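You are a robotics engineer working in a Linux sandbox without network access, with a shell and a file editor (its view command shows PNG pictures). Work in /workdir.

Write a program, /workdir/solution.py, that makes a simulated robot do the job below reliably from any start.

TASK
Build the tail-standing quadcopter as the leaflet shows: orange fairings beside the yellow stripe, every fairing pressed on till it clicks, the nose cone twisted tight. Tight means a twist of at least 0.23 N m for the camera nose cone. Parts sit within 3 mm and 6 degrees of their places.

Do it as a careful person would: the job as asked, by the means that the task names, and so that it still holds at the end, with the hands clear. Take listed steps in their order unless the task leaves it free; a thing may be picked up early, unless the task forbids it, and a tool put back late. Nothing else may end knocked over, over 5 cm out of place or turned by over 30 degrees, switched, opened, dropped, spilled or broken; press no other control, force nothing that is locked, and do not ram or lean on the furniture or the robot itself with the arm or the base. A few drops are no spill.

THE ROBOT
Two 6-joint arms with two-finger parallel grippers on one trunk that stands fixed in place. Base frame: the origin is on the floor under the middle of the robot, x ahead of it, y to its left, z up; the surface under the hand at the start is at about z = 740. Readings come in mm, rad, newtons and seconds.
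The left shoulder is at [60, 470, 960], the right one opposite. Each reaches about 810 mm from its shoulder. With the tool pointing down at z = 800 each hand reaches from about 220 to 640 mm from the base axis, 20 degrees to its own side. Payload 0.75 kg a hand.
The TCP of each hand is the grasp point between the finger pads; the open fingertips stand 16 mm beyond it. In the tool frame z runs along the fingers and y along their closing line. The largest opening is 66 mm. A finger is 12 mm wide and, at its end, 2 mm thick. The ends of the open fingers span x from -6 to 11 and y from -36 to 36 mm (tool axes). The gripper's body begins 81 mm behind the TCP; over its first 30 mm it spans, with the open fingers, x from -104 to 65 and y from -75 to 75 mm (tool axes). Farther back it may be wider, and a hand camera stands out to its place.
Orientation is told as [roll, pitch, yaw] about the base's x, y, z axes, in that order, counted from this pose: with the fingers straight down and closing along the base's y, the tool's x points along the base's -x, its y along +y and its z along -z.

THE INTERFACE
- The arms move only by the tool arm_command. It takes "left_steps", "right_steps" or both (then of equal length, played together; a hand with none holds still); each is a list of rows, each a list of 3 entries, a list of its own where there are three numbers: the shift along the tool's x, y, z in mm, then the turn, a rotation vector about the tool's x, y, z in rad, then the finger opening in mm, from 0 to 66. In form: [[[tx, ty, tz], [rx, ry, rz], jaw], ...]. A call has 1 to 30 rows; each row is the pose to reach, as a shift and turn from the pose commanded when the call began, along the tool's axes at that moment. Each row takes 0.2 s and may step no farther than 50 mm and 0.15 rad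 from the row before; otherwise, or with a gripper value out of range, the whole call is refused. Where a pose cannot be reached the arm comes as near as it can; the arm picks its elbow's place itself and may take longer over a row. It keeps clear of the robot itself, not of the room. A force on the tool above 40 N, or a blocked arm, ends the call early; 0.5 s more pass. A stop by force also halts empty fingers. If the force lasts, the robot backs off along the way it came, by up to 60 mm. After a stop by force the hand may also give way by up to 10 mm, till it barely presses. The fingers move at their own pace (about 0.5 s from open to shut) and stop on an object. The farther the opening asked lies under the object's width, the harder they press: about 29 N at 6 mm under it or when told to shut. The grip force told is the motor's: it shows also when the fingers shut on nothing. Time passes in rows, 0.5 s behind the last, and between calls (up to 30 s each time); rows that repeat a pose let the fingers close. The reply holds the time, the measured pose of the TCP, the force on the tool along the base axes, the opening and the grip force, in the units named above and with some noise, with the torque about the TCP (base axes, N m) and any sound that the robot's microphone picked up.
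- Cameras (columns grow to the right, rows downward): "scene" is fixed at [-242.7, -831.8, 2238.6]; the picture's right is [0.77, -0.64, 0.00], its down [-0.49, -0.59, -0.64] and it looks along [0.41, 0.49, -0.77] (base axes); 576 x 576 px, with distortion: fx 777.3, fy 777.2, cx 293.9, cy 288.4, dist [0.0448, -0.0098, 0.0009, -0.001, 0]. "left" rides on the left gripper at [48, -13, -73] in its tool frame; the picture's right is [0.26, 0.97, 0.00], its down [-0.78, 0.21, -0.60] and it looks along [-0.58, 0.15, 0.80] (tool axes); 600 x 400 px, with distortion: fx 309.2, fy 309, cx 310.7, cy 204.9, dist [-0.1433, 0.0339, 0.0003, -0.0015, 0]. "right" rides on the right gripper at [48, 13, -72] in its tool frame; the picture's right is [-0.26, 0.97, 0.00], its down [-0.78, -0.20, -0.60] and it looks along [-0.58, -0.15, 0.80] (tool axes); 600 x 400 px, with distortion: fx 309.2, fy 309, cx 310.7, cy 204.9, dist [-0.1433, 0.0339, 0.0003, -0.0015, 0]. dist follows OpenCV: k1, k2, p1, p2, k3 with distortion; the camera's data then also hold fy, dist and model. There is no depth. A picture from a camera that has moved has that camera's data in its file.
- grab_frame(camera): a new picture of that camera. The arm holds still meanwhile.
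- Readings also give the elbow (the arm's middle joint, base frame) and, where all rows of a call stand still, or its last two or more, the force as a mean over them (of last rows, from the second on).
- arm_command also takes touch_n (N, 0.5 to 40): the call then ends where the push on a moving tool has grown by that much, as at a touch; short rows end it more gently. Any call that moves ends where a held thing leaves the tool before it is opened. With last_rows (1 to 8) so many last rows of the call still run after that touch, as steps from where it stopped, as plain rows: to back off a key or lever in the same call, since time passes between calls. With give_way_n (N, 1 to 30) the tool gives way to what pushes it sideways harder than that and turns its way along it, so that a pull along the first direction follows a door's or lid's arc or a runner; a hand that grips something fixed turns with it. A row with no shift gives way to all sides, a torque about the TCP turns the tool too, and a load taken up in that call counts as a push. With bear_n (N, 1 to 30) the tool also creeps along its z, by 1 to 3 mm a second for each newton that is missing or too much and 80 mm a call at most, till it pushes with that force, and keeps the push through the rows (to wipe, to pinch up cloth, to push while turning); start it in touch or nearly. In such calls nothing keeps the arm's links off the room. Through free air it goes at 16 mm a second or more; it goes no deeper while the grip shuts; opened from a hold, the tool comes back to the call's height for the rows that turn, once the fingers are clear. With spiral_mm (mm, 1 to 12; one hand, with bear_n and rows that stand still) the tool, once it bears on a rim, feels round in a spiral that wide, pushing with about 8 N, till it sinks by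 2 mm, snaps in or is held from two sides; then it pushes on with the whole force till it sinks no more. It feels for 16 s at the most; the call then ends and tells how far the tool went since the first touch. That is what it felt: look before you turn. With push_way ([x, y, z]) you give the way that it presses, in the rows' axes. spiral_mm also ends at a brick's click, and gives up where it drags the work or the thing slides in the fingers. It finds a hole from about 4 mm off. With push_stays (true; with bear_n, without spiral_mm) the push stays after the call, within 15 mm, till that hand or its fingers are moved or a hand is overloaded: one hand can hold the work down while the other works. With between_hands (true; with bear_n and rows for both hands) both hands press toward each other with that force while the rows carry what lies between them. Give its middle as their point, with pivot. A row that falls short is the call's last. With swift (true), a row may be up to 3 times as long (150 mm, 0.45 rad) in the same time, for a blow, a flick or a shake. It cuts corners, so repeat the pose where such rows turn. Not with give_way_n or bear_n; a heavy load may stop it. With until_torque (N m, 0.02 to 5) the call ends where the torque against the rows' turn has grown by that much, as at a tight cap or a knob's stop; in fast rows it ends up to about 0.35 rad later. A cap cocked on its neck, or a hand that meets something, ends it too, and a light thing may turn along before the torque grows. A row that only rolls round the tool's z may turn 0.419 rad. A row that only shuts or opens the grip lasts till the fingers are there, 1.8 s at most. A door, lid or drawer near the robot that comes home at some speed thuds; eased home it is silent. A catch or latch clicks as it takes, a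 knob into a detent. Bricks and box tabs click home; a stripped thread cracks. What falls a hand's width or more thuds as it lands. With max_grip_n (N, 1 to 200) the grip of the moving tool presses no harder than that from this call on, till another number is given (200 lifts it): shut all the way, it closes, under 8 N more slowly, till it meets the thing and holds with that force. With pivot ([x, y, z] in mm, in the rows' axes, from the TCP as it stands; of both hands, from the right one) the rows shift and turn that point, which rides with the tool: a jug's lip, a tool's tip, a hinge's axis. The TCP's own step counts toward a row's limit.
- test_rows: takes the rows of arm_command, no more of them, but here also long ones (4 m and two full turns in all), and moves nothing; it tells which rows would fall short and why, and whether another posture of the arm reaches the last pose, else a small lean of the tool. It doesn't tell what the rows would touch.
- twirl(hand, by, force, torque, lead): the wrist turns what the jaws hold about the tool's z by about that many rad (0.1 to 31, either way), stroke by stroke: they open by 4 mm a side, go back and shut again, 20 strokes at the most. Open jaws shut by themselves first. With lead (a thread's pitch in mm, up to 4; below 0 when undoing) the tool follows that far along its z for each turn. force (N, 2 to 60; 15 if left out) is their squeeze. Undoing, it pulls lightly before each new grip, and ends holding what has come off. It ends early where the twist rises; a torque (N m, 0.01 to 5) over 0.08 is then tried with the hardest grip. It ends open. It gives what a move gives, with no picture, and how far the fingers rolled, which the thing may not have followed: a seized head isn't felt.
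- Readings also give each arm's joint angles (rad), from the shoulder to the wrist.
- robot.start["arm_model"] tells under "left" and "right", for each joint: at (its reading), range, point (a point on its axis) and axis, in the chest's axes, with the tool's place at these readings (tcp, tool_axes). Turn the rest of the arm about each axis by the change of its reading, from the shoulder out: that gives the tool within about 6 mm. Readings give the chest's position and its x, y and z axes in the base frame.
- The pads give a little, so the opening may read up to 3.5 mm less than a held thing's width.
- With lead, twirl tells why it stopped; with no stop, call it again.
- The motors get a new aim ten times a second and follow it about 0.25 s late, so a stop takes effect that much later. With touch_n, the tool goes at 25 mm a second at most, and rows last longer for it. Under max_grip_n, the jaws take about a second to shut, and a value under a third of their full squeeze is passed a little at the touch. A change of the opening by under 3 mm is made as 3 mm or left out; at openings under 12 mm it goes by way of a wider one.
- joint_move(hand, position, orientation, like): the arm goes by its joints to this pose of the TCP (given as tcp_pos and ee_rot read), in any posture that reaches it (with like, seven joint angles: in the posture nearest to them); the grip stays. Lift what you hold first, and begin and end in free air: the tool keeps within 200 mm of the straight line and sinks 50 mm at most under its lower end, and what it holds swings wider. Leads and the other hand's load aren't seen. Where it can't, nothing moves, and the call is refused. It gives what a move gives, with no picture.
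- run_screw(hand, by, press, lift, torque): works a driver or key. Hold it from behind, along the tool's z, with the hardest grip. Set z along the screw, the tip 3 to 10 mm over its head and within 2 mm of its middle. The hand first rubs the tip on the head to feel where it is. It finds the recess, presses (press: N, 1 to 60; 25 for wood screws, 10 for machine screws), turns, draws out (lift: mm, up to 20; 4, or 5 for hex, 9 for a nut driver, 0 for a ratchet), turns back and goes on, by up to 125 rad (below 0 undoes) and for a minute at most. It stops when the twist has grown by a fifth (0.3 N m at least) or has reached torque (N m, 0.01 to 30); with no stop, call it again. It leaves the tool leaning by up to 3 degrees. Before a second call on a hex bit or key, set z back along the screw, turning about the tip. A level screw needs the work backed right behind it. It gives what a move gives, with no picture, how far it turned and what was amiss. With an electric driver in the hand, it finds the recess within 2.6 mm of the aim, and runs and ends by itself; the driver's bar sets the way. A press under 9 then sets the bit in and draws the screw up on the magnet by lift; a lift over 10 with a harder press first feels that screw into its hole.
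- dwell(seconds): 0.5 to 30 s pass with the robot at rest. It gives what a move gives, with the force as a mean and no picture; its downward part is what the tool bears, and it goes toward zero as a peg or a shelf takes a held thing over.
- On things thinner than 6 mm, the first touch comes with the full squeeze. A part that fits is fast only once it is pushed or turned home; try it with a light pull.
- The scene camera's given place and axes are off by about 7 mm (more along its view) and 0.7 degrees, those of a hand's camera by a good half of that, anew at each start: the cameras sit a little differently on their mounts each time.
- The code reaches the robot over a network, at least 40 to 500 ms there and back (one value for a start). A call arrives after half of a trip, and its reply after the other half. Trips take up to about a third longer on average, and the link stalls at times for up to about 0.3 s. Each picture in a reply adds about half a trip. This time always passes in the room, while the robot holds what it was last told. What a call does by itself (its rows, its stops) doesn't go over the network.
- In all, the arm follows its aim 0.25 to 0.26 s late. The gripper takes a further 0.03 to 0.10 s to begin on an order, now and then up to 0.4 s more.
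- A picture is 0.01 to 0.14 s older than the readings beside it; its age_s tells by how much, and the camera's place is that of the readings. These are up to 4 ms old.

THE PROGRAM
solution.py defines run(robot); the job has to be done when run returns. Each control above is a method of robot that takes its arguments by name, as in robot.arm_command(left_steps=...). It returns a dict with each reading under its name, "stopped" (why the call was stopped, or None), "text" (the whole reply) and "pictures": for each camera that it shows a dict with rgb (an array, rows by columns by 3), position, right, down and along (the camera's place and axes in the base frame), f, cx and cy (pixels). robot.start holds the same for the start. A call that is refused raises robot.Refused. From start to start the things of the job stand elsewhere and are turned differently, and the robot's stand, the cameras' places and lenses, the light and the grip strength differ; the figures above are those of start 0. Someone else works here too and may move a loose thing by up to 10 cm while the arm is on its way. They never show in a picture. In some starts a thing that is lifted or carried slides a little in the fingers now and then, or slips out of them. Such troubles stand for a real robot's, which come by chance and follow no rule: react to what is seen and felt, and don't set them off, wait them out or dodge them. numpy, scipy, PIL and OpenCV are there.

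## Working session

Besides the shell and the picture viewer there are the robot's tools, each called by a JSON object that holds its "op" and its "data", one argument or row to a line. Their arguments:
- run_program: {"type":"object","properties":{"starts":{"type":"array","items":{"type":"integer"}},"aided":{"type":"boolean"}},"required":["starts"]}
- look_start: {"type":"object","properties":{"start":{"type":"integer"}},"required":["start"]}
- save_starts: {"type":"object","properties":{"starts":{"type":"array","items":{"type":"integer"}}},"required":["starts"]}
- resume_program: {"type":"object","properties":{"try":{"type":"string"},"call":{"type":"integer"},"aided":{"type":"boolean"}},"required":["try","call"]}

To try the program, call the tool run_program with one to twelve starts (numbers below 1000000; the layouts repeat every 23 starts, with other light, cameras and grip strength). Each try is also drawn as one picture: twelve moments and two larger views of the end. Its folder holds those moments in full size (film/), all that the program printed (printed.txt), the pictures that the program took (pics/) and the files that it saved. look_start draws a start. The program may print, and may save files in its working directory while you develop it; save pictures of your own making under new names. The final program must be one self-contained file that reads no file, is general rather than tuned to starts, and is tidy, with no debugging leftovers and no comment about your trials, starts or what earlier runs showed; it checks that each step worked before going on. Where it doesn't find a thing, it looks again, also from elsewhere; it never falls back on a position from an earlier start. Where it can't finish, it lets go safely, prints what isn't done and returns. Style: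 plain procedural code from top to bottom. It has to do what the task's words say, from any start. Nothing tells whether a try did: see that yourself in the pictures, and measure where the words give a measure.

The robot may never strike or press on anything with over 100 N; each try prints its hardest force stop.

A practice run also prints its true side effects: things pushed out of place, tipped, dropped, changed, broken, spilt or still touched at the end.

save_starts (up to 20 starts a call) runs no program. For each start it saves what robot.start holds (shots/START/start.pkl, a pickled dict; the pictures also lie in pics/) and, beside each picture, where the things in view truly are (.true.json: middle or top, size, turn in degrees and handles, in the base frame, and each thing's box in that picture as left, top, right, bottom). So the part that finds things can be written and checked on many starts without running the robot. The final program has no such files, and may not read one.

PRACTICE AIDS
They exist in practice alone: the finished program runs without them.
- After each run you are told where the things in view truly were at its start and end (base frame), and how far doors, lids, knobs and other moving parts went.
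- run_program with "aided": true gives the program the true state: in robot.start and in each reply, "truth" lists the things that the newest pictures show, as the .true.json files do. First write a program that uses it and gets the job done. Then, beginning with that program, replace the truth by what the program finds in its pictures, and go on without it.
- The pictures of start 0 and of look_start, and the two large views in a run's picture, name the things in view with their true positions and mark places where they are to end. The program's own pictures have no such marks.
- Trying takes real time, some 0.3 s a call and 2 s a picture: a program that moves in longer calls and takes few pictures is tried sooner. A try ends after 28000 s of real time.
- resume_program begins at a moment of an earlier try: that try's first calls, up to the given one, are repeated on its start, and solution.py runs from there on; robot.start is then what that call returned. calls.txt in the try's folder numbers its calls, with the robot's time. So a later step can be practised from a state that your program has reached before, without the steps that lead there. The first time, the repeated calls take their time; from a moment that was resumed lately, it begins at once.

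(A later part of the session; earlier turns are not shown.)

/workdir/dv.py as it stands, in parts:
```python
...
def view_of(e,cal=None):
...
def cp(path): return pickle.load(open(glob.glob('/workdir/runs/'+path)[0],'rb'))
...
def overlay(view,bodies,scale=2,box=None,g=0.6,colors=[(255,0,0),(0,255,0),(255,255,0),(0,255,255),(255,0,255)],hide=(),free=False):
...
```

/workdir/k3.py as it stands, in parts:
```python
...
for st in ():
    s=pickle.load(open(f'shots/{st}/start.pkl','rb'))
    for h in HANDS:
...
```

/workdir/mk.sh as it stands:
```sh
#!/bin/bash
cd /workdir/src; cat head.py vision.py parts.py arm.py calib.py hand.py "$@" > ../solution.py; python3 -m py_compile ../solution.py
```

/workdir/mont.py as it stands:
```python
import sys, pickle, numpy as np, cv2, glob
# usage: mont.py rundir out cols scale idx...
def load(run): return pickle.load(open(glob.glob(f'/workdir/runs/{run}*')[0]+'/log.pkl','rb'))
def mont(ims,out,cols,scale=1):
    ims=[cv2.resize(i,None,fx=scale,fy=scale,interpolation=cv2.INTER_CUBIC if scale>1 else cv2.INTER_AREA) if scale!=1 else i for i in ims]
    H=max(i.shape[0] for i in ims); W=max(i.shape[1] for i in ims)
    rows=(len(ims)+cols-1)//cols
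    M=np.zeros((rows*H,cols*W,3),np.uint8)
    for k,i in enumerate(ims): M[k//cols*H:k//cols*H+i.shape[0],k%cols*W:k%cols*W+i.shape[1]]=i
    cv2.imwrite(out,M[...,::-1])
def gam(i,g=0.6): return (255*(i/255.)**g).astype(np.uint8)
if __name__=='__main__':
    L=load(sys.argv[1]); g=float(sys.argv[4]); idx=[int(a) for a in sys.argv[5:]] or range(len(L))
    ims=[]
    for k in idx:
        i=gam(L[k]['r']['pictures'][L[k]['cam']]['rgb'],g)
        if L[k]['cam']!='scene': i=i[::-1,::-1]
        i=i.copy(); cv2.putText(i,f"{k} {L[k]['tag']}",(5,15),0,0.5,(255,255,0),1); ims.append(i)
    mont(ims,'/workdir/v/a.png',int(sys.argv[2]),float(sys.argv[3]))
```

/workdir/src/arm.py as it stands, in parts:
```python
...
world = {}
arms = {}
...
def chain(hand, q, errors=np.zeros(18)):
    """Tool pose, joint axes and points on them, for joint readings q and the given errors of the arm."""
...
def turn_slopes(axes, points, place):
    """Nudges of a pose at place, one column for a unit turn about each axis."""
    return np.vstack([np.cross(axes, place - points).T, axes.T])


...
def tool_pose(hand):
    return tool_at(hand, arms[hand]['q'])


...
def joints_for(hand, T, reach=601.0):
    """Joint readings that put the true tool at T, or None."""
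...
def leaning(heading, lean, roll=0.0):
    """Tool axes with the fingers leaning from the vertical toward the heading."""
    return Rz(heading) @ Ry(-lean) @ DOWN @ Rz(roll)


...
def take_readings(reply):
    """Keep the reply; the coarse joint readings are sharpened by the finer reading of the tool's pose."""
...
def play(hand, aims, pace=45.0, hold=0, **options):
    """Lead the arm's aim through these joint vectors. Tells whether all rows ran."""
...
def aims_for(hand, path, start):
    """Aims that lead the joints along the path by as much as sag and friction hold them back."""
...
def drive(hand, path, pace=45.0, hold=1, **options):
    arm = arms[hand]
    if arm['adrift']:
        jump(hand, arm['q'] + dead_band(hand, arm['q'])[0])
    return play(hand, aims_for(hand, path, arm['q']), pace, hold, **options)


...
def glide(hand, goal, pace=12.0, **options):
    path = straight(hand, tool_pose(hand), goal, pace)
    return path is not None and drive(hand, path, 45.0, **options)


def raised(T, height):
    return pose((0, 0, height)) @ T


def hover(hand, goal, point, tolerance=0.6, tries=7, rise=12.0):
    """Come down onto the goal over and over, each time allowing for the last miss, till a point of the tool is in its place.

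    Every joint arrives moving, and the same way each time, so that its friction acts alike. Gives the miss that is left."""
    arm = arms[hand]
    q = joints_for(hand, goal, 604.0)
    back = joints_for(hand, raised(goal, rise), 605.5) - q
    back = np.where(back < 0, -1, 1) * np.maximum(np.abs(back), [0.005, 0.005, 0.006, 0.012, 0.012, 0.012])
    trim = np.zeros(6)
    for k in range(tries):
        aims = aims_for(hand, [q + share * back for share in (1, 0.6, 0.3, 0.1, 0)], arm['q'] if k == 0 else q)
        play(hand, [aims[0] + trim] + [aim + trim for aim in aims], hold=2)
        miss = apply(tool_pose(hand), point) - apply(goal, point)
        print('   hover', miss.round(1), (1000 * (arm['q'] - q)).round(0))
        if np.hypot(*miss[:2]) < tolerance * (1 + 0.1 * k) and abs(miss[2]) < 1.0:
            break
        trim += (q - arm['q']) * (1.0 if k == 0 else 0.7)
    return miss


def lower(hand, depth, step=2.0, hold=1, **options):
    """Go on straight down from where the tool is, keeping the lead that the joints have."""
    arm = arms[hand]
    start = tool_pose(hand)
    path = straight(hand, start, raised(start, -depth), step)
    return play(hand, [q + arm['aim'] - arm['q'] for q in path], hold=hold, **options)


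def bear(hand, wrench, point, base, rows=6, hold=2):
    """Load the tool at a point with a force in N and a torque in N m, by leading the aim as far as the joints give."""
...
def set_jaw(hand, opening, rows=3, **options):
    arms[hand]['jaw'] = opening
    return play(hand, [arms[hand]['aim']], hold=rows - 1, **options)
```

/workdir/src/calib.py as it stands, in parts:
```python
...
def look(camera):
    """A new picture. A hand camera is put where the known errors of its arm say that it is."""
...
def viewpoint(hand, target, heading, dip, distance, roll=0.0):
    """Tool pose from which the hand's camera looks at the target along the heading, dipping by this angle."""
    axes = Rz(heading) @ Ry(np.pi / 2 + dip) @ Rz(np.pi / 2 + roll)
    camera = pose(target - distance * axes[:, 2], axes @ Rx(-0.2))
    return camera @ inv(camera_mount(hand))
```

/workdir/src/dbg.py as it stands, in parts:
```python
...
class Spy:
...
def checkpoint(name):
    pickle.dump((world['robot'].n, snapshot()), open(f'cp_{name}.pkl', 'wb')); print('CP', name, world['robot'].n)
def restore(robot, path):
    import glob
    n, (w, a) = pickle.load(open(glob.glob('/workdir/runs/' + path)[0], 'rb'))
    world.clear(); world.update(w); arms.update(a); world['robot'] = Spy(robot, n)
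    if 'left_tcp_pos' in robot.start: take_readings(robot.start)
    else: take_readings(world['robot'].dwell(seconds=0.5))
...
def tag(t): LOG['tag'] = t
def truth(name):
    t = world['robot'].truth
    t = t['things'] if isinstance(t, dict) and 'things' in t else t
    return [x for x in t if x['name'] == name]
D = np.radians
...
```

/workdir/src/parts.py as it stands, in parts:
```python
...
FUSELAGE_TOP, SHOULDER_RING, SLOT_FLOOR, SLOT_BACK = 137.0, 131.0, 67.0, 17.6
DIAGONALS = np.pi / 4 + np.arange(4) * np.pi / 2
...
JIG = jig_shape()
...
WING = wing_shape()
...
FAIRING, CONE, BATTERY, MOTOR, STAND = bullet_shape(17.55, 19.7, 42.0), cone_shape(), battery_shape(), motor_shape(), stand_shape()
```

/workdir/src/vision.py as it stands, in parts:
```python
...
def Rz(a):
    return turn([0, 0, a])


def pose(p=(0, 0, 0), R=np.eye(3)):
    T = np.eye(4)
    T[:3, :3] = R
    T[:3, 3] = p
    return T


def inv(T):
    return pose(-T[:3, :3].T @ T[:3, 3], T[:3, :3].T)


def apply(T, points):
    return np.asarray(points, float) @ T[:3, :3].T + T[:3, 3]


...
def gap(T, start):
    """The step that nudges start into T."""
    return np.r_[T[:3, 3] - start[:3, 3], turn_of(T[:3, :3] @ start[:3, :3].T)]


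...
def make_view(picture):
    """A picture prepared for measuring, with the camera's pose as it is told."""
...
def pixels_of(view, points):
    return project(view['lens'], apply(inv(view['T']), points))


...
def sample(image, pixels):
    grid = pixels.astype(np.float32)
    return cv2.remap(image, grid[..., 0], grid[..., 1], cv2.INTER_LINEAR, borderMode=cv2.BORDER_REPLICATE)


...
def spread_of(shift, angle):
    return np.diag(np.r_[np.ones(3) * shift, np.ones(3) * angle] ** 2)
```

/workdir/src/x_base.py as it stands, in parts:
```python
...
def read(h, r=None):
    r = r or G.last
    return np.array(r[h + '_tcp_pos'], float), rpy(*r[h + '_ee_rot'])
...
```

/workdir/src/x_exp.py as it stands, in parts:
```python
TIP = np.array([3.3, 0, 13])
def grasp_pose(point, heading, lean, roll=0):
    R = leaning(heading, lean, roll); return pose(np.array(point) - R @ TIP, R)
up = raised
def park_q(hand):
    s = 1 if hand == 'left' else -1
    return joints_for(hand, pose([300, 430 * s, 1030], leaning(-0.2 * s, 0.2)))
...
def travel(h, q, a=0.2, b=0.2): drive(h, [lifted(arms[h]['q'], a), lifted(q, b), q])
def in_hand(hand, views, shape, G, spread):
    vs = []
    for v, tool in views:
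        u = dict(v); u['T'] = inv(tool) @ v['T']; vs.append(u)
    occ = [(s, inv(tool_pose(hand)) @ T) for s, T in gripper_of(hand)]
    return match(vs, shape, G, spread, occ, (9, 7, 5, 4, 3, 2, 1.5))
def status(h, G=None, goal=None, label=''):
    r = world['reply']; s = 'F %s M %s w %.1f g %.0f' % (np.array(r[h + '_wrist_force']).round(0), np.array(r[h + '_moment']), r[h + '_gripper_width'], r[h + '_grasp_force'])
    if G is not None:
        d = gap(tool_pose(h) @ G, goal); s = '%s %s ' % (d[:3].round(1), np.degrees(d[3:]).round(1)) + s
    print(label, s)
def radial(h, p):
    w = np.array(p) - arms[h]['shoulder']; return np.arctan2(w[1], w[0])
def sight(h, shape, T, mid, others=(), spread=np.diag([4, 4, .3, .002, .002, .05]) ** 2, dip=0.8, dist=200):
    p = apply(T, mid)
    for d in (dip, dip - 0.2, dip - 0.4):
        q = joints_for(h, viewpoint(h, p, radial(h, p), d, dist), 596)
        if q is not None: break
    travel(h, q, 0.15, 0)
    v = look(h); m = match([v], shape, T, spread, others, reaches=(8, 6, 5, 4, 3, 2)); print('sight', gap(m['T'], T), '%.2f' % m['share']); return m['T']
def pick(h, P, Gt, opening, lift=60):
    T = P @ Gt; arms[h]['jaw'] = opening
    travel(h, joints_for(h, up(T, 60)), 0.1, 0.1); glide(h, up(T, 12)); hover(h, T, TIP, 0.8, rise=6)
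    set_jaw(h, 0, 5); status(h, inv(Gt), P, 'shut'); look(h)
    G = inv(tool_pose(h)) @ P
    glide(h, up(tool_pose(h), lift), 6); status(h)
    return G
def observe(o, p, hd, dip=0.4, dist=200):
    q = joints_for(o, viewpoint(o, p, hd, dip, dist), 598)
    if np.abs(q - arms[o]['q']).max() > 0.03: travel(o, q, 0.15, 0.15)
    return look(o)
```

View /workdir/v/a.png

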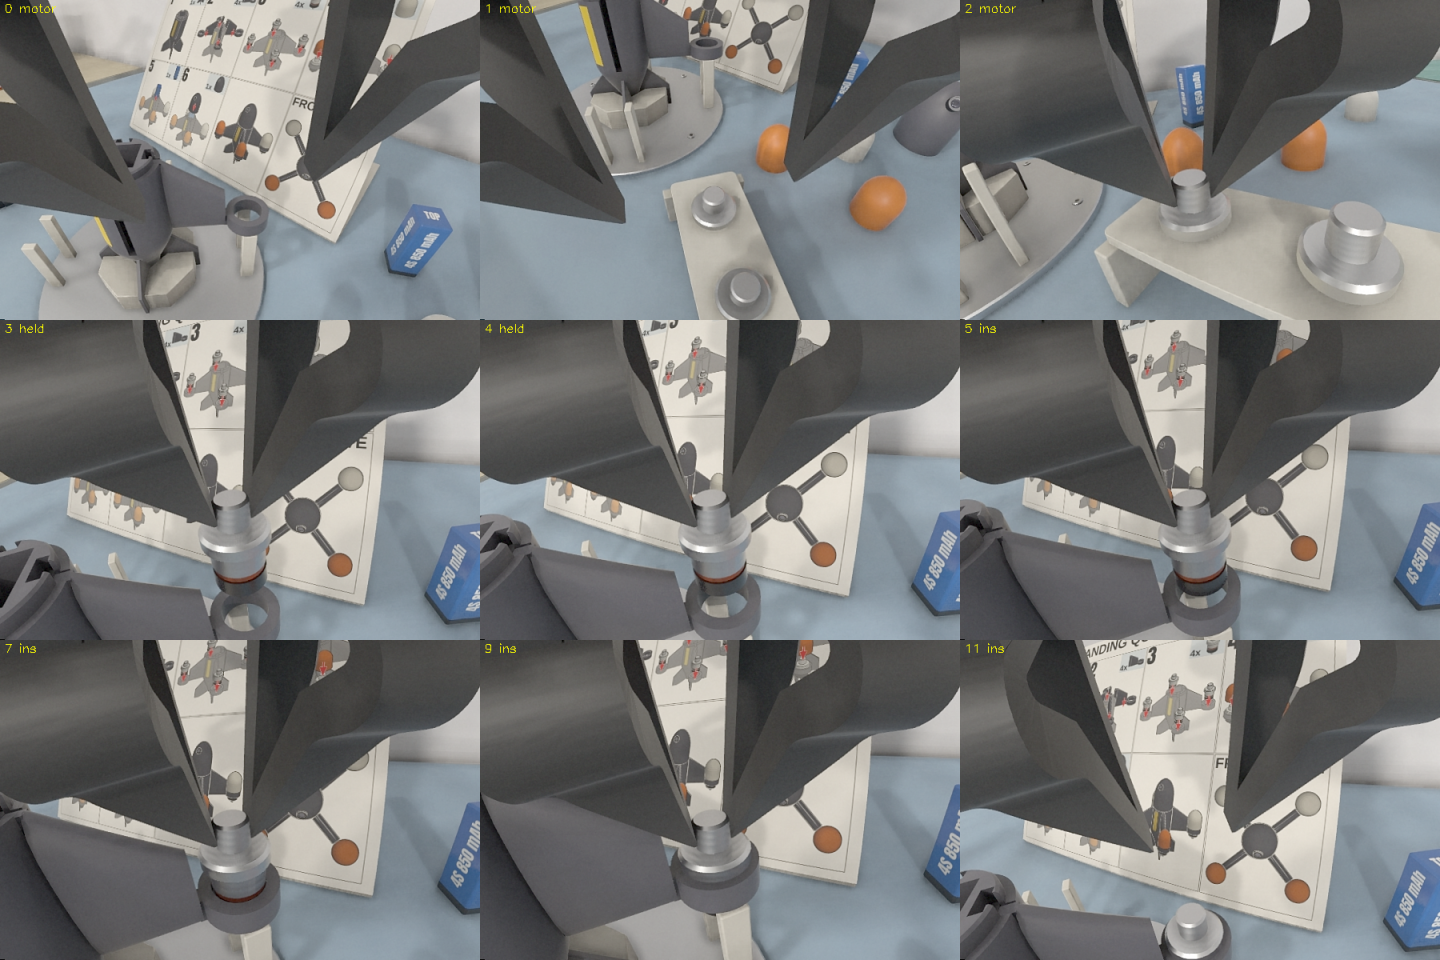

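```bash
cd /workdir && python3 - <<'EOF'
s=open('src/arm.py').read()
i=s.index('def hover'); j=s.index('def lower')
s=s[:i]+'''def hover(hand, goal, point, tolerance=0.6, tries=7, rise=12.0):
    """Come down onto the goal over and over, each time allowing for the last miss, till a point of the tool is in its place.

    Every joint arrives moving, and the same way each time, so that its friction acts alike. Gives the miss that is left."""
    arm = arms[hand]
    q = joints_for(hand, goal, 604.0)
    back = joints_for(hand, raised(goal, rise), 605.5) - q
    back = np.where(back < 0, -1, 1) * np.maximum(np.abs(back), [0.005, 0.005, 0.006, 0.012, 0.012, 0.012])
    aims = aims_for(hand, [q + share * back for share in (1, 0.6, 0.3, 0.1, 0)], q)
    tool, axes, points = chain(hand, q, arm['errors'])
    J = turn_slopes(axes, points, apply(tool, point))[:3]
    trim = np.zeros(6)
    for k in range(tries):
        play(hand, [aims[0] + trim] + [aim + trim for aim in aims], hold=2)
        miss = apply(tool_pose(hand), point) - apply(goal, point)
        print('   hover', miss.round(1), (1000 * (arm['q'] - q)).round(0))
        if np.hypot(*miss[:2]) < tolerance * (1 + 0.1 * k) and abs(miss[2]) < 1.0:
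            break
        trim -= J.T @ np.linalg.solve(J @ J.T + 30.0 ** 2 * np.eye(3), miss) * 0.7
    return miss


'''+s[j:]
open('src/arm.py','w').write(s)
s=open('src/dbg.py').read()
s=s.replace("world['robot'] = Spy(robot, n)","world['robot'] = Spy(robot, call or n)").replace("def restore(robot, path):","def restore(robot, path, call=None):")
open('src/dbg.py','w').write(s)
EOF
cat > src/e14.py <<'EOF'
@guarded
def run(robot):
    restore(robot, '013_start0/cp_motor_in.pkl', 123)
    off = world['jig'][:3, 3] - [525, 0, 740]
    h = 'right'; tag('fair'); arms[h]['jaw'] = 66
    M = sight(h, MOTOR, pose(world['Q'][:3, 3]), [0, 0, 5], [(JIG, world['jig']), (WING, world['Wp'])], dip=0.9, dist=150); print('motor', M[:3, 3] - off)
    P = sight(h, FAIRING, pose(np.array([612, -233, 740]) + off), [0, 0, 20], dip=0.8, dist=170); P = pose(P[:3, 3])
    Gt = grasp_pose([0, 0, 12], 0, D(30))
    G = pick(h, P @ pose(R=Rz(radial(h, P[:3, 3]) - 0.5)), Gt, 52)
    Q = pose(M[:3, 3] + [0, 0, 5.37], Rz(radial(h, M[:3, 3])))
    travel(h, joints_for(h, up(Q @ inv(G), 40)))
    tag('held'); views = [(look(h), tool_pose(h))]
    m = in_hand(h, views, FAIRING, G, spread_of(1.5, 0.04)); d = gap(inv(G) @ m['T'], pose()); print('inhand', d[:3], np.degrees(d[3:]), '%.2f %d' % (m['share'], m['count']))
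    G = m['T']; arms[h]['G'] = G; world['Q'] = Q
    glide(h, up(Q @ inv(G), 27)); hover(h, up(Q @ inv(G), 15), apply(G, [0, 0, 0]), 0.1); look(h)
    observe('left', Q[:3, 3], -1.3, 0.5, 260)
    take_readings(world['robot'].dwell(seconds=0.5)); checkpoint('fairing')
    tag('ins')
    for k in range(3):
        lower(h, 5); status(h, G, Q); look(h)
    base = arms[h]['aim'].copy()
    for F in (4, 8, 12, 16, 20, 24, 28):
        ok = bear(h, [0, 0, -F, 0, 0, 0], apply(G, [0, 0, 0]), base, 3); status(h, G, Q, F)
        if 'click' in world['reply']['text'] or not ok: break
    look(h); look('left'); bear(h, [0] * 6, TIP, base, 4); status(h, G, Q)
    set_jaw(h, 50, 4); look(h); glide(h, up(tool_pose(h), 50)); look(h); print(truth('white fairing'))
    take_readings(world['robot'].dwell(seconds=0.5)); checkpoint('fairing_on')
EOF
./mk.sh dbg.py x_exp.py e14.py
```

```text
(no output)
```

{"op": "resume_program", "data": {
  "try": "013_start0",
  "call": 123,
  "aided": true
}}

```text
start 0: the program ran to its end; ended at 255 s after 45 calls; force stops 0; side effects: none; picture: runs/014_start0/film.png
truly, at the start (base frame, mm): wing middle [564.0, 131.0, 772.0], turned 19.0 degrees; wing motor middle [451.0, -175.0, 771.0], turned -38.0 degrees; wing middle [473.0, 229.0, 772.0], turned -7.0 degrees; wing motor middle [418.0, -218.0, 771.0], turned -38.0 degrees; wing middle [404.0, 320.0, 772.0], turned -17.0 degrees; wing motor middle [385.0, -260.0, 771.0], turned -38.0 degrees; wing middle [532.0, 406.0, 772.0], turned -8.0 degrees; wing motor middle [352.0, -303.0, 771.0], turned -38.0 degrees; blue battery middle [682.0, -196.0, 777.0], turned -67.0 degrees; white fairing middle [612.0, -233.0, 761.0], turned 1.0 degrees; white fairing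 middle [625.0, -387.0, 761.0], turned -30.0 degrees; orange fairing middle [551.0, -174.0, 761.0], turned 14.0 degrees; orange fairing middle [546.0, -271.0, 761.0], turned 6.0 degrees; camera nose cone middle [686.0, -299.0, 778.0], turned -77.0 degrees; motor stand middle [402.0, -239.0, 759.0], turned -128.0 degrees; striped fuselage middle [525.0, 0.0, 812.0], turned -90.0 degrees
truly, at the end (base frame, mm): wing middle [568.0, -45.0, 838.0], turned -46.0 degrees; wing motor middle [587.0, -64.0, 811.0], turned -9.0 degrees; wing middle [473.0, 229.0, 772.0], turned -7.0 degrees; wing middle [404.0, 320.0, 772.0], turned -17.0 degrees; wing motor middle [385.0, -261.0, 771.0], turned -38.0 degrees; wing middle [532.0, 406.0, 772.0], turned -8.0 degrees; wing motor middle [352.0, -303.0, 771.0], turned -38.0 degrees; blue battery middle [682.0, -196.0, 777.0], turned -67.0 degrees; white fairing middle [597.0, -69.0, 840.0], turned 36.0 degrees; white fairing middle [625.0, -387.0, 761.0], turned -30.0 degrees; orange fairing middle [551.0, -174.0, 761.0], turned 14.0 degrees; orange fairing middle [546.0, -271.0, 761.0], turned 6.0 degrees; camera nose cone middle [686.0, -299.0, 778.0], turned -77.0 degrees; striped fuselage middle [525.0, 0.0, 812.0], turned -90.0 degrees; leaflet middle [769.0, 76.0, 873.0], turned -92.0 degrees; motor stand middle [402.0, -239.0, 759.0], turned -128.0 degrees
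sight [ 0.19  2.36 -0.02  0.    0.    0.  ] 0.61
motor [588.41 -61.97 818.  ]
sight [-0.38 -0.73 -0.16 -0.   -0.   -0.  ] 0.94
   hover [ 1.2  0.4 -0.3] [-0.  3. -3. -3. -4.  3.]
   hover [ 1.2 -0.5  1. ] [-1. -1. -1. -5. -2.  5.]
   hover [0.7 0.1 0.9] [-1. -2.  2.  1. -5.  0.]
shut [ 0.1 -0.6  0. ] [-0.2 -0.1  0.1] F [-3. -2.  5.] M [-0.01  0.04  0.  ] w 33.8 g 29
 F [ 4.  4. -6.] M [-0.01  0.09 -0.17] w 33.8 g 29
inhand [-0.16 -0.47  0.01] [ 0.17 -0.37 -0.  ] 0.83 50
   hover [ 0.5 -0.5 -0.7] [ -1.  -2.   8.  -0. -10.  -2.]
   hover [ 0.5 -0.5 -0.5] [-1.  1. -1.  1.  0. -1.]
   hover [-0.4 -0.7 -0.5] [-1. -2.  6.  1. -2.  1.]
   hover [0.7 0.8 2.4] [-0. -3. -0.  3. -3. -1.]
   hover [ 0.  -0.1 -0.9] [-0.  2. -1. -0.  1.  0.]
CP fairing 147
 [ 0.8 -0.1 12.1] [ 0.1 -0.1 -0.1] F [3. 1. 5.] M [-0.05  0.19 -0.03] w 33.7 g 29
 [ 2.9 -0.2  8.8] [ 0.4 -0.4 -0.2] F [-2. -1.  4.] M [0.06 0.03 0.04] w 33.7 g 29
 [3.7 0.2 7.8] [ 0.5 -0.7 -0.2] F [-2. -1.  7.] M [-0.09  0.14  0.02] w 33.7 g 30
4 [4.6 0.5 6.8] [ 0.8 -0.8 -0.5] F [-6. -6.  9.] M [ 0.23 -0.05 -0.09] w 33.7 g 29
8 [4.8 0.5 6.4] [ 1.  -0.7 -0.6] F [ 1. -1. 12.] M [ 0.23 -0.08 -0.02] w 33.7 g 29
12 [4.8 0.4 6.3] [ 1.  -0.8 -0.6] F [ 1.  0. 14.] M [ 0.29 -0.06  0.03] w 33.7 g 29
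16 [4.9 0.2 6.1] [ 1.  -0.8 -0.8] F [-2. -2. 16.] M [ 0.42 -0.06 -0.01] w 33.7 g 29
20 [5.  0.1 6. ] [ 1.2 -0.7 -0.9] F [-5. -4. 18.] M [ 0.62 -0.01 -0.11] w 33.7 g 29
24 [4.9 0.1 5.8] [ 1.3 -0.5 -1. ] F [ 9.  8. 23.] M [ 0.2   0.45 -0.15] w 33.7 g 29
28 [ 5.  -0.1  5.7] [ 1.1 -0.6 -0.9] F [12.  9. 27.] M [ 0.19  0.47 -0.01] w 33.7 g 29
 [ 4.9 -0.3  6.1] [ 0.9 -0.7 -0.7] F [-5. -5.  6.] M [ 0.29  0.05 -0.18] w 33.7 g 29
[{'name': 'white fairing', 'centre': [597.0, -69.0, 840.0], 'size': [35.0, 35.0, 42.0], 'yaw': 36.0, 'tilt': 20, 'foot_top_z': [812.0, 868.0]}, {'name': 'white fairing', 'centre': [625.0, -387.0, 761.0], 'size': [35.0, 35.0, 42.0], 'yaw': -30.0, 'tilt': 0, 'foot_top_z': [740.0, 782.0]}]
CP fairing_on 168
```

```bash
cd /workdir && cat > v1.py <<'EOF'
from dv import *
L=load('014'); w,a=cp('014_start0/cp_fairing.pkl')[1]; ims=[]
for k in (0,2,4,6,7,8,9,10,5):
    v=view_of(L[k]); c=w['Q'][:3,3]+[0,0,12] if k!=2 else apply(tool_pose('right'),[0,0,13])
    B=[(MOTOR,w['Q']@pose((0,0,-5.37)))] if k!=2 else []
    ims.append(overlay(v,B if k in (0,) else [],2,(c,220,200)))
mont(ims,'v/a.png',3)
EOF
python3 v1.py
```

```text
(no output)
```

View /workdir/v/a.png

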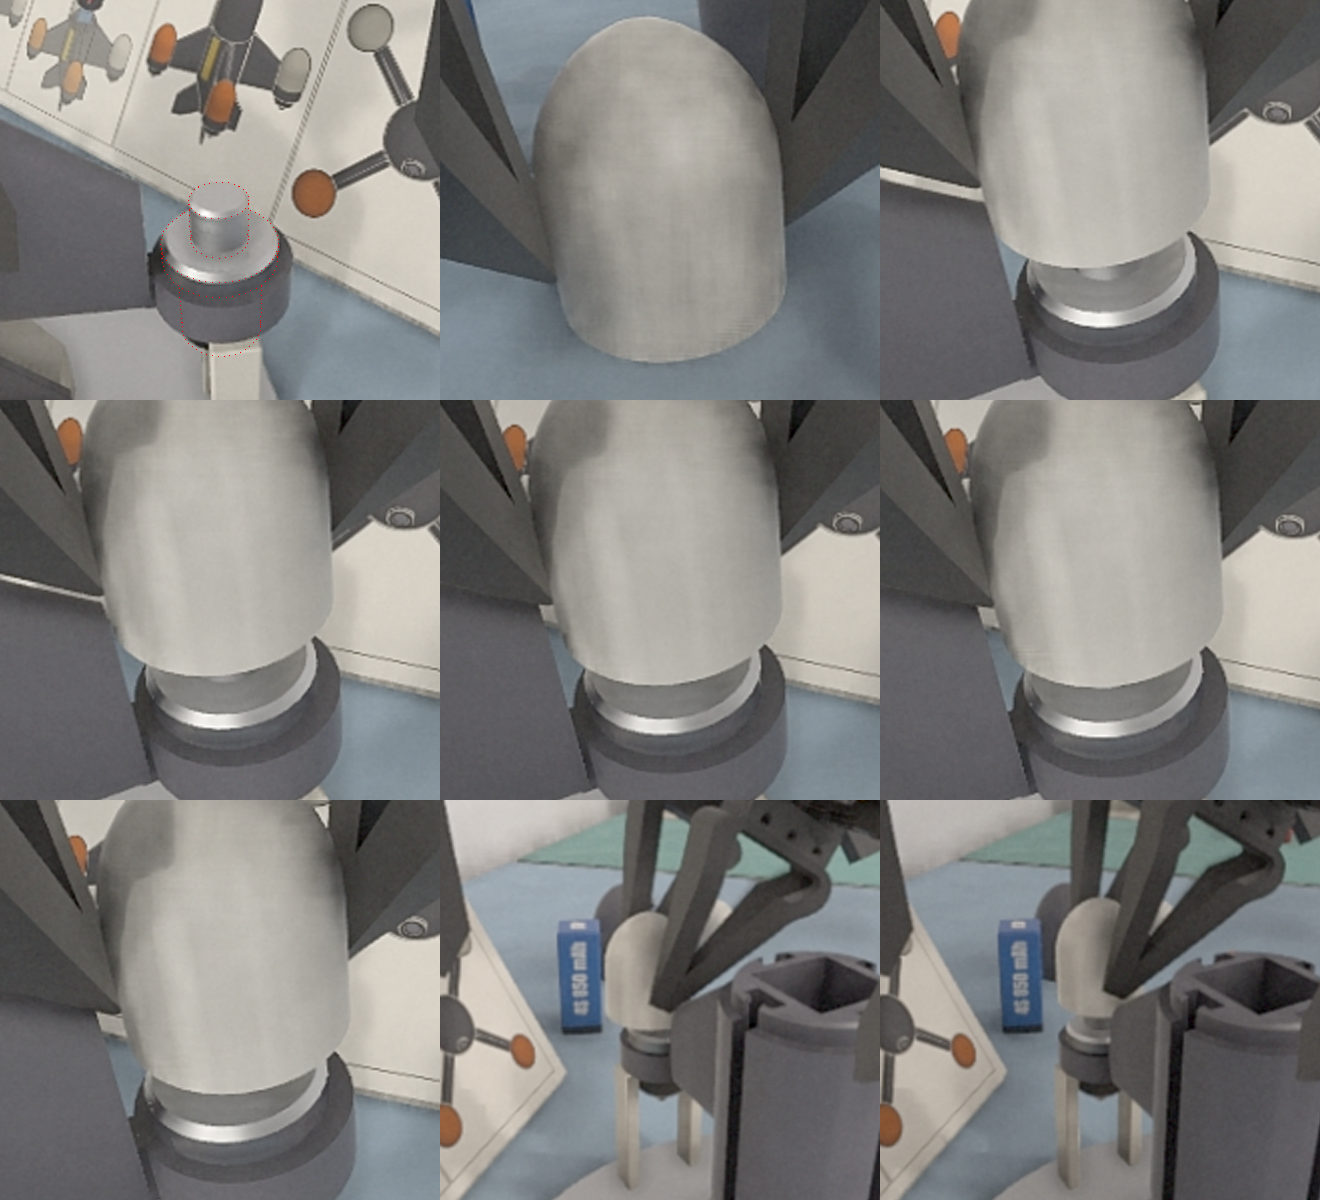

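```bash
cd /workdir && cat > src/e15.py <<'EOF'
def show(h, G, label, r=0):
    tag(label); views = []
    for lean, hd in ((1.9, 1.2), (2.2, 1.3)):
        T = pose([420, -20, 1060], leaning(hd, lean)); q = joints_for(h, T); travel(h, q, 0.1, 0)
        P = tool_pose(h) @ G
        for dh, dip in ((0, -0.1), (0.5, -0.1)):
            q = joints_for('left', viewpoint('left', P[:3, 3], -1.5 + dh, dip, 150), 600)
            if q is None: print('none'); continue
            drive('left', [q]); look('left')
    arms[h]['G'] = G
@guarded
def run(robot):
    restore(robot, '014_start0/cp_fairing.pkl')
    off = world['jig'][:3, 3] - [525, 0, 740]; h = 'right'; G = arms[h]['G']
    travel('left', park_q('left')); glide(h, up(tool_pose(h), 40))
    show(h, G, 'fairing'); travel('left', park_q('left'), 0, 0)
    P = pose(np.array([612, -233, 740]) + off); P = P @ pose(R=Rz(radial(h, P[:3, 3]) - 0.5))
    travel(h, joints_for(h, up(P @ inv(G), 60)), 0, 0.2); glide(h, P @ inv(G)); set_jaw(h, 55, 4); glide(h, up(tool_pose(h), 60)); arms[h]['jaw'] = 66
    P = sight(h, CONE, pose(np.array([686, -299, 740]) + off, Rz(D(13))), [0, 0, 40], dip=0.6, dist=190); P = pose(P[:3, 3])
    G = pick(h, P @ pose(R=Rz(radial(h, P[:3, 3]) - 0.2)), grasp_pose([0, 0, 18], 0, D(35)), 66)
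    show(h, G, 'cone')
EOF
./mk.sh dbg.py x_exp.py e15.py; sed -n '140,150p' runs/014_start0/calls.txt
```

```text
140 220.4 s arm_command
141 222.6 s arm_command
142 224.7 s arm_command
143 226.9 s arm_command
144 226.9 s grab_frame
145 231.2 s arm_command
146 231.2 s grab_frame
147 232.3 s dwell
148 233.7 s arm_command
149 233.7 s grab_frame
150 235.1 s arm_command
```

{"op": "resume_program", "data": {
  "try": "014_start0",
  "call": 147,
  "aided": true
}}

```text
start 0: the program ran to its end; ended at 314 s after 41 calls; force stops 0; side effects: ts nose is still touched; picture: runs/015_start0/film.png
truly, at the start (base frame, mm): wing middle [564.0, 131.0, 772.0], turned 19.0 degrees; wing motor middle [451.0, -175.0, 771.0], turned -38.0 degrees; wing middle [473.0, 229.0, 772.0], turned -7.0 degrees; wing motor middle [418.0, -218.0, 771.0], turned -38.0 degrees; wing middle [404.0, 320.0, 772.0], turned -17.0 degrees; wing motor middle [385.0, -260.0, 771.0], turned -38.0 degrees; wing middle [532.0, 406.0, 772.0], turned -8.0 degrees; wing motor middle [352.0, -303.0, 771.0], turned -38.0 degrees; blue battery middle [682.0, -196.0, 777.0], turned -67.0 degrees; white fairing middle [612.0, -233.0, 761.0], turned 1.0 degrees; white fairing middle [625.0, -387.0, 761.0], turned -30.0 degrees; orange fairing middle [551.0, -174.0, 761.0], turned 14.0 degrees; orange fairing middle [546.0, -271.0, 761.0], turned 6.0 degrees; camera nose cone middle [686.0, -299.0, 778.0], turned -77.0 degrees; motor stand middle [402.0, -239.0, 759.0], turned -128.0 degrees; striped fuselage middle [525.0, 0.0, 812.0], turned -90.0 degrees
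truly, at the end (base frame, mm): wing middle [569.0, -44.0, 838.0], turned -45.0 degrees; wing motor middle [588.0, -63.0, 811.0], turned -7.0 degrees; wing middle [473.0, 229.0, 772.0], turned -7.0 degrees; wing motor middle [418.0, -218.0, 771.0], turned -38.0 degrees; wing middle [404.0, 320.0, 772.0], turned -17.0 degrees; wing motor middle [385.0, -261.0, 771.0], turned -38.0 degrees; wing middle [532.0, 406.0, 772.0], turned -8.0 degrees; wing motor middle [352.0, -303.0, 771.0], turned -38.0 degrees; blue battery middle [682.0, -196.0, 777.0], turned -67.0 degrees; white fairing middle [612.0, -232.0, 761.0], turned 9.0 degrees; white fairing middle [625.0, -387.0, 761.0], turned -30.0 degrees; orange fairing middle [551.0, -174.0, 761.0], turned 14.0 degrees; orange fairing middle [546.0, -271.0, 761.0], turned 6.0 degrees; camera nose cone middle [412.0, -26.0, 1068.0], turned -15.0 degrees; striped fuselage middle [525.0, 0.0, 812.0], turned -90.0 degrees; motor stand middle [402.0, -239.0, 759.0], turned -128.0 degrees
sight [-0.91 -0.75 -0.21 -0.   -0.   -0.  ] 0.90
   hover [ 1.6 -0.5  1.3] [-2. -1.  0. -3. -8.  3.]
   hover [-1.8 -1.8 -3.3] [-2.  1.  7. -1. -3.  8.]
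   hover [-1.1  1.  -1.2] [ 1.  0.  4.  6. -3. -3.]
   hover [-0.4 -0.4  0.3] [-0. -3.  5. -5. -3. 11.]
shut [-0.1  0.5  0.2] [ 0.4 -0.1 -0.3] F [-9. -2.  4.] M [ 0.07 -0.14 -0.03] w 54.2 g 30
 F [ 1.  0. -7.] M [ 0.11 -0.1  -0.03] w 54.2 g 29
```

```bash
cd /workdir && cat > v1.py <<'EOF'
from dv import *
L=load('015'); ims=[]
for e in L:
    if e['cam']!='left': continue
    v=view_of(e); c=apply(tool_pose('right'),[0,0,20])
    ims.append(overlay(v,[],2,(c,200,200),g=0.5))
mont(ims,'v/a.png',4)
EOF
python3 v1.py
```

```text
(no output)
```

View /workdir/v/a.png

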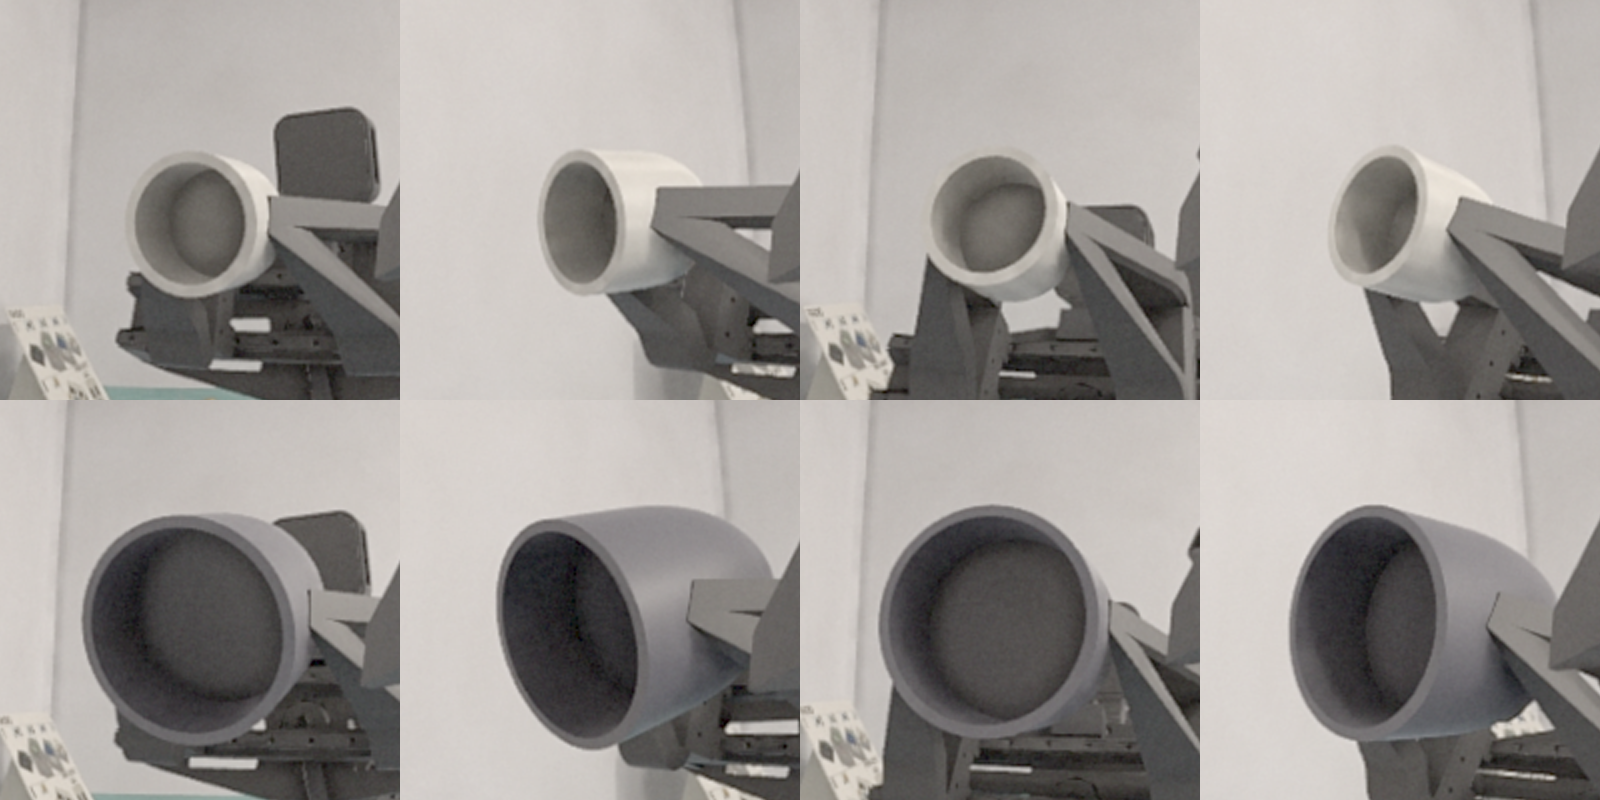

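```bash
cd /workdir
cat > g4.py <<'EOF'
from dv import *
import json
ims=[]
for st in (0,3,5,10,14,20):
    s=pickle.load(open(f'shots/{st}/start.pkl','rb')); v=make_view(s['pictures']['scene'])
    T=pose((0,0,740),np.array([[0,1,0],[-1,0,0],[0,0,1.]]).T@np.eye(3))
    Y,X=np.meshgrid(np.arange(750,-750,-3.),np.arange(1100,100,-3.)); im=np.clip(sample(v['rgb'],pixels_of(v,np.stack([X,Y,740+0*X],-1))),0,255).astype(np.uint8).copy()
    for x in range(200,1100,100):
        for y in range(-700,750,100): cv2.circle(im,(int((750-y)/3),int((1100-x)/3)),2 if y==0 or x==500 else 1,(255,0,0),-1)
    cv2.putText(im,str(st),(5,15),0,0.5,(255,255,0),1); ims.append(im)
mont(ims,'v/a.png',3)
print(np.array([pickle.load(open(f'shots/{st}/start.pkl','rb'))['pictures']['scene']['position'] for st in range(23)]).round(0).T)
EOF
python3 g4.py
```

```text
[[ -243.   305.   306.   244.  -135.   386.   280.   335.   178.   270.   -81.   345.  -189.   184.   302.  -124.   265.   -49.   196.   177.    14.   425.   250.]
 [ -832. -1029.  -698.   392.   513.   774.   824.  -570.  -831.  -708. -1287.  -720.   943.   659.  -725.   919.   729. -1372.   707.  -766.   491.   700. -1116.]
 [ 2239.  2062.  1496.  1685.  1994.  1442.  1360.  1650.  1714.  1486.  1823.  1473.  2156.  1659.  1936.  2305.  1512.  1760.  1480.  1796.  1575.  1604.  1957.]]
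```

View /workdir/v/a.png

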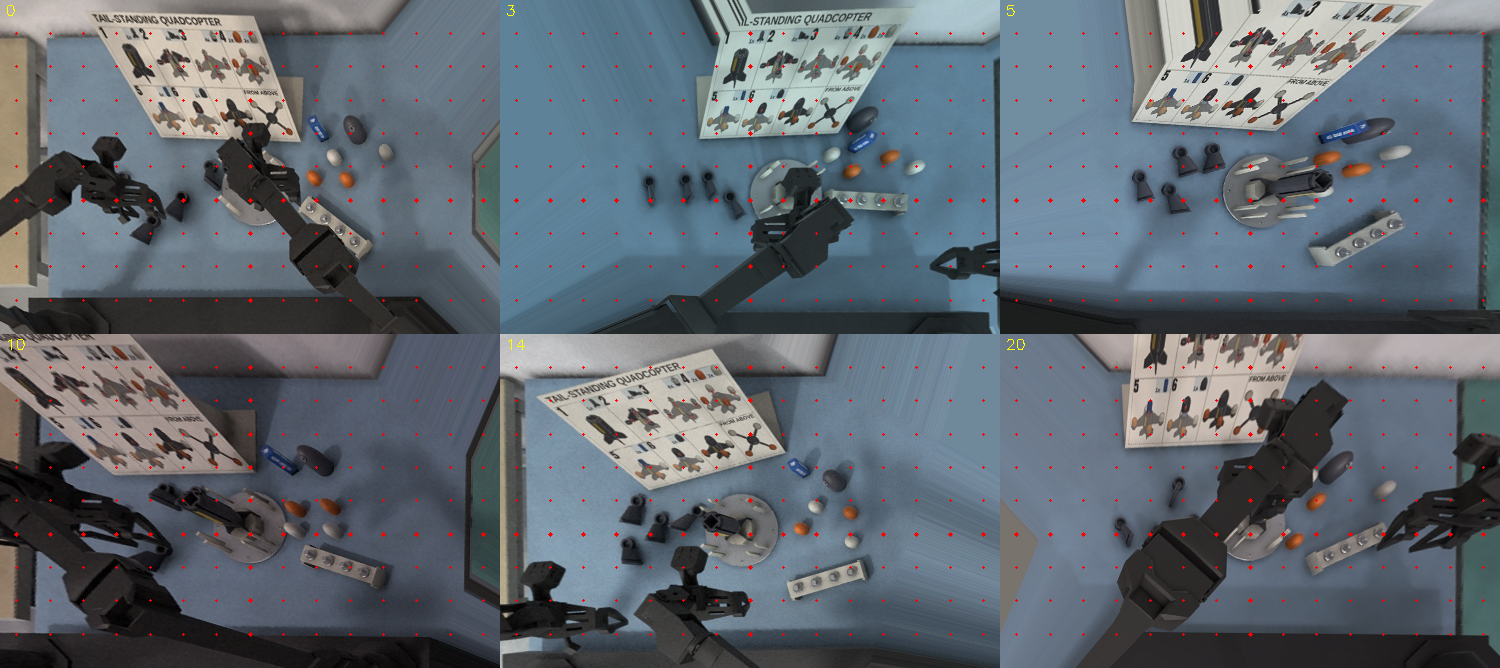

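```bash
cd /workdir && cat > src/e16.py <<'EOF'
def held(h, shape, G):
    views = [(look(h), tool_pose(h))]
    m = in_hand(h, views, shape, G, spread_of(1.5, 0.04)); d = gap(inv(G) @ m['T'], pose()); print('inhand', d[:3], np.degrees(d[3:]), '%.2f %d' % (m['share'], m['count']))
    return m['T']
@guarded
def run(robot):
    restore(robot, '013_start0/cp_motor_in.pkl', 123)
    off = world['jig'][:3, 3] - [525, 0, 740]
    h = 'right'; tag('fair'); arms[h]['jaw'] = 66
    M = pose(np.array([588.4, -62, 818]) + off)
    P = pose(np.array([612, -233, 740]) + off)
    Gt = grasp_pose([0, 0, 12], 0, D(40))
    G = pick(h, P @ pose(R=Rz(radial(h, P[:3, 3]) - 0.5)), Gt, 52)
    Q = pose(M[:3, 3], Rz(D(85)))
    travel(h, joints_for(h, up(Q @ inv(G), 45)))
    G = held(h, FAIRING, G)
    glide(h, up(Q @ inv(G), 20)); hover(h, up(Q @ inv(G), 8), apply(G, [0, 0, 0]), 0.6); look(h)
    tag('ins')
    for k in range(3):
        lower(h, 3); status(h, G, Q); look(h)
    base = arms[h]['aim'].copy()
    for F in (4, 8, 12, 16, 20, 24, 28):
        ok = bear(h, [0, 0, -F, 0, 0, 0], apply(G, [0, 0, 0]), base, 3); status(h, G, Q, F)
        if 'click' in world['reply']['text'] or not ok: break
    look(h); bear(h, [0] * 6, TIP, base, 4); status(h, G, Q)
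    set_jaw(h, 46, 4); glide(h, tool_pose(h) @ pose((0, 0, -50))); look(h); print(truth('white fairing')[0])
    tag('bat'); arms[h]['jaw'] = 66
    P = sight(h, BATTERY, pose(np.array([682, -196, 740]) + off, Rz(D(23))), [0, 0, 40], dip=0.6, dist=190)
    G = pick(h, P, grasp_pose([0, 0, 63], 0, D(42)), 46)
    Q = world['jig'] @ pose((0, 0, FUSELAGE_TOP), Rz(DIAGONALS[0]))
    travel(h, joints_for(h, up(Q @ inv(G), 25)), 0.25, 0.1)
    G = held(h, BATTERY, G)
    hover(h, up(Q @ inv(G), 3), apply(G, [0, 0, 0]), 0.5); look(h)
    for k in (7, 10, 10, 10, 10):
        lower(h, k); status(h, G, Q)
    look(h); set_jaw(h, 40, 4); glide(h, tool_pose(h) @ pose((0, 0, -60))); look(h); print(truth('blue battery'))
    tag('cone'); arms[h]['jaw'] = 66
    P = sight(h, CONE, pose(np.array([686, -299, 740]) + off, Rz(D(13))), [0, 0, 40], dip=0.6, dist=190)
    G = pick(h, P, grasp_pose([0, 0, 18], 0, D(40)), 66)
    Q = world['jig'] @ pose((0, 0, SHOULDER_RING), Rz(D(75)))
    travel(h, joints_for(h, up(Q @ inv(G), 40)), 0.3, 0.1)
    G = held(h, CONE, G); arms[h]['G'] = G; world['Q'] = Q
    take_readings(world['robot'].dwell(seconds=0.5)); checkpoint('cone')
EOF
./mk.sh dbg.py x_exp.py e16.py
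```

```text
(no output)
```

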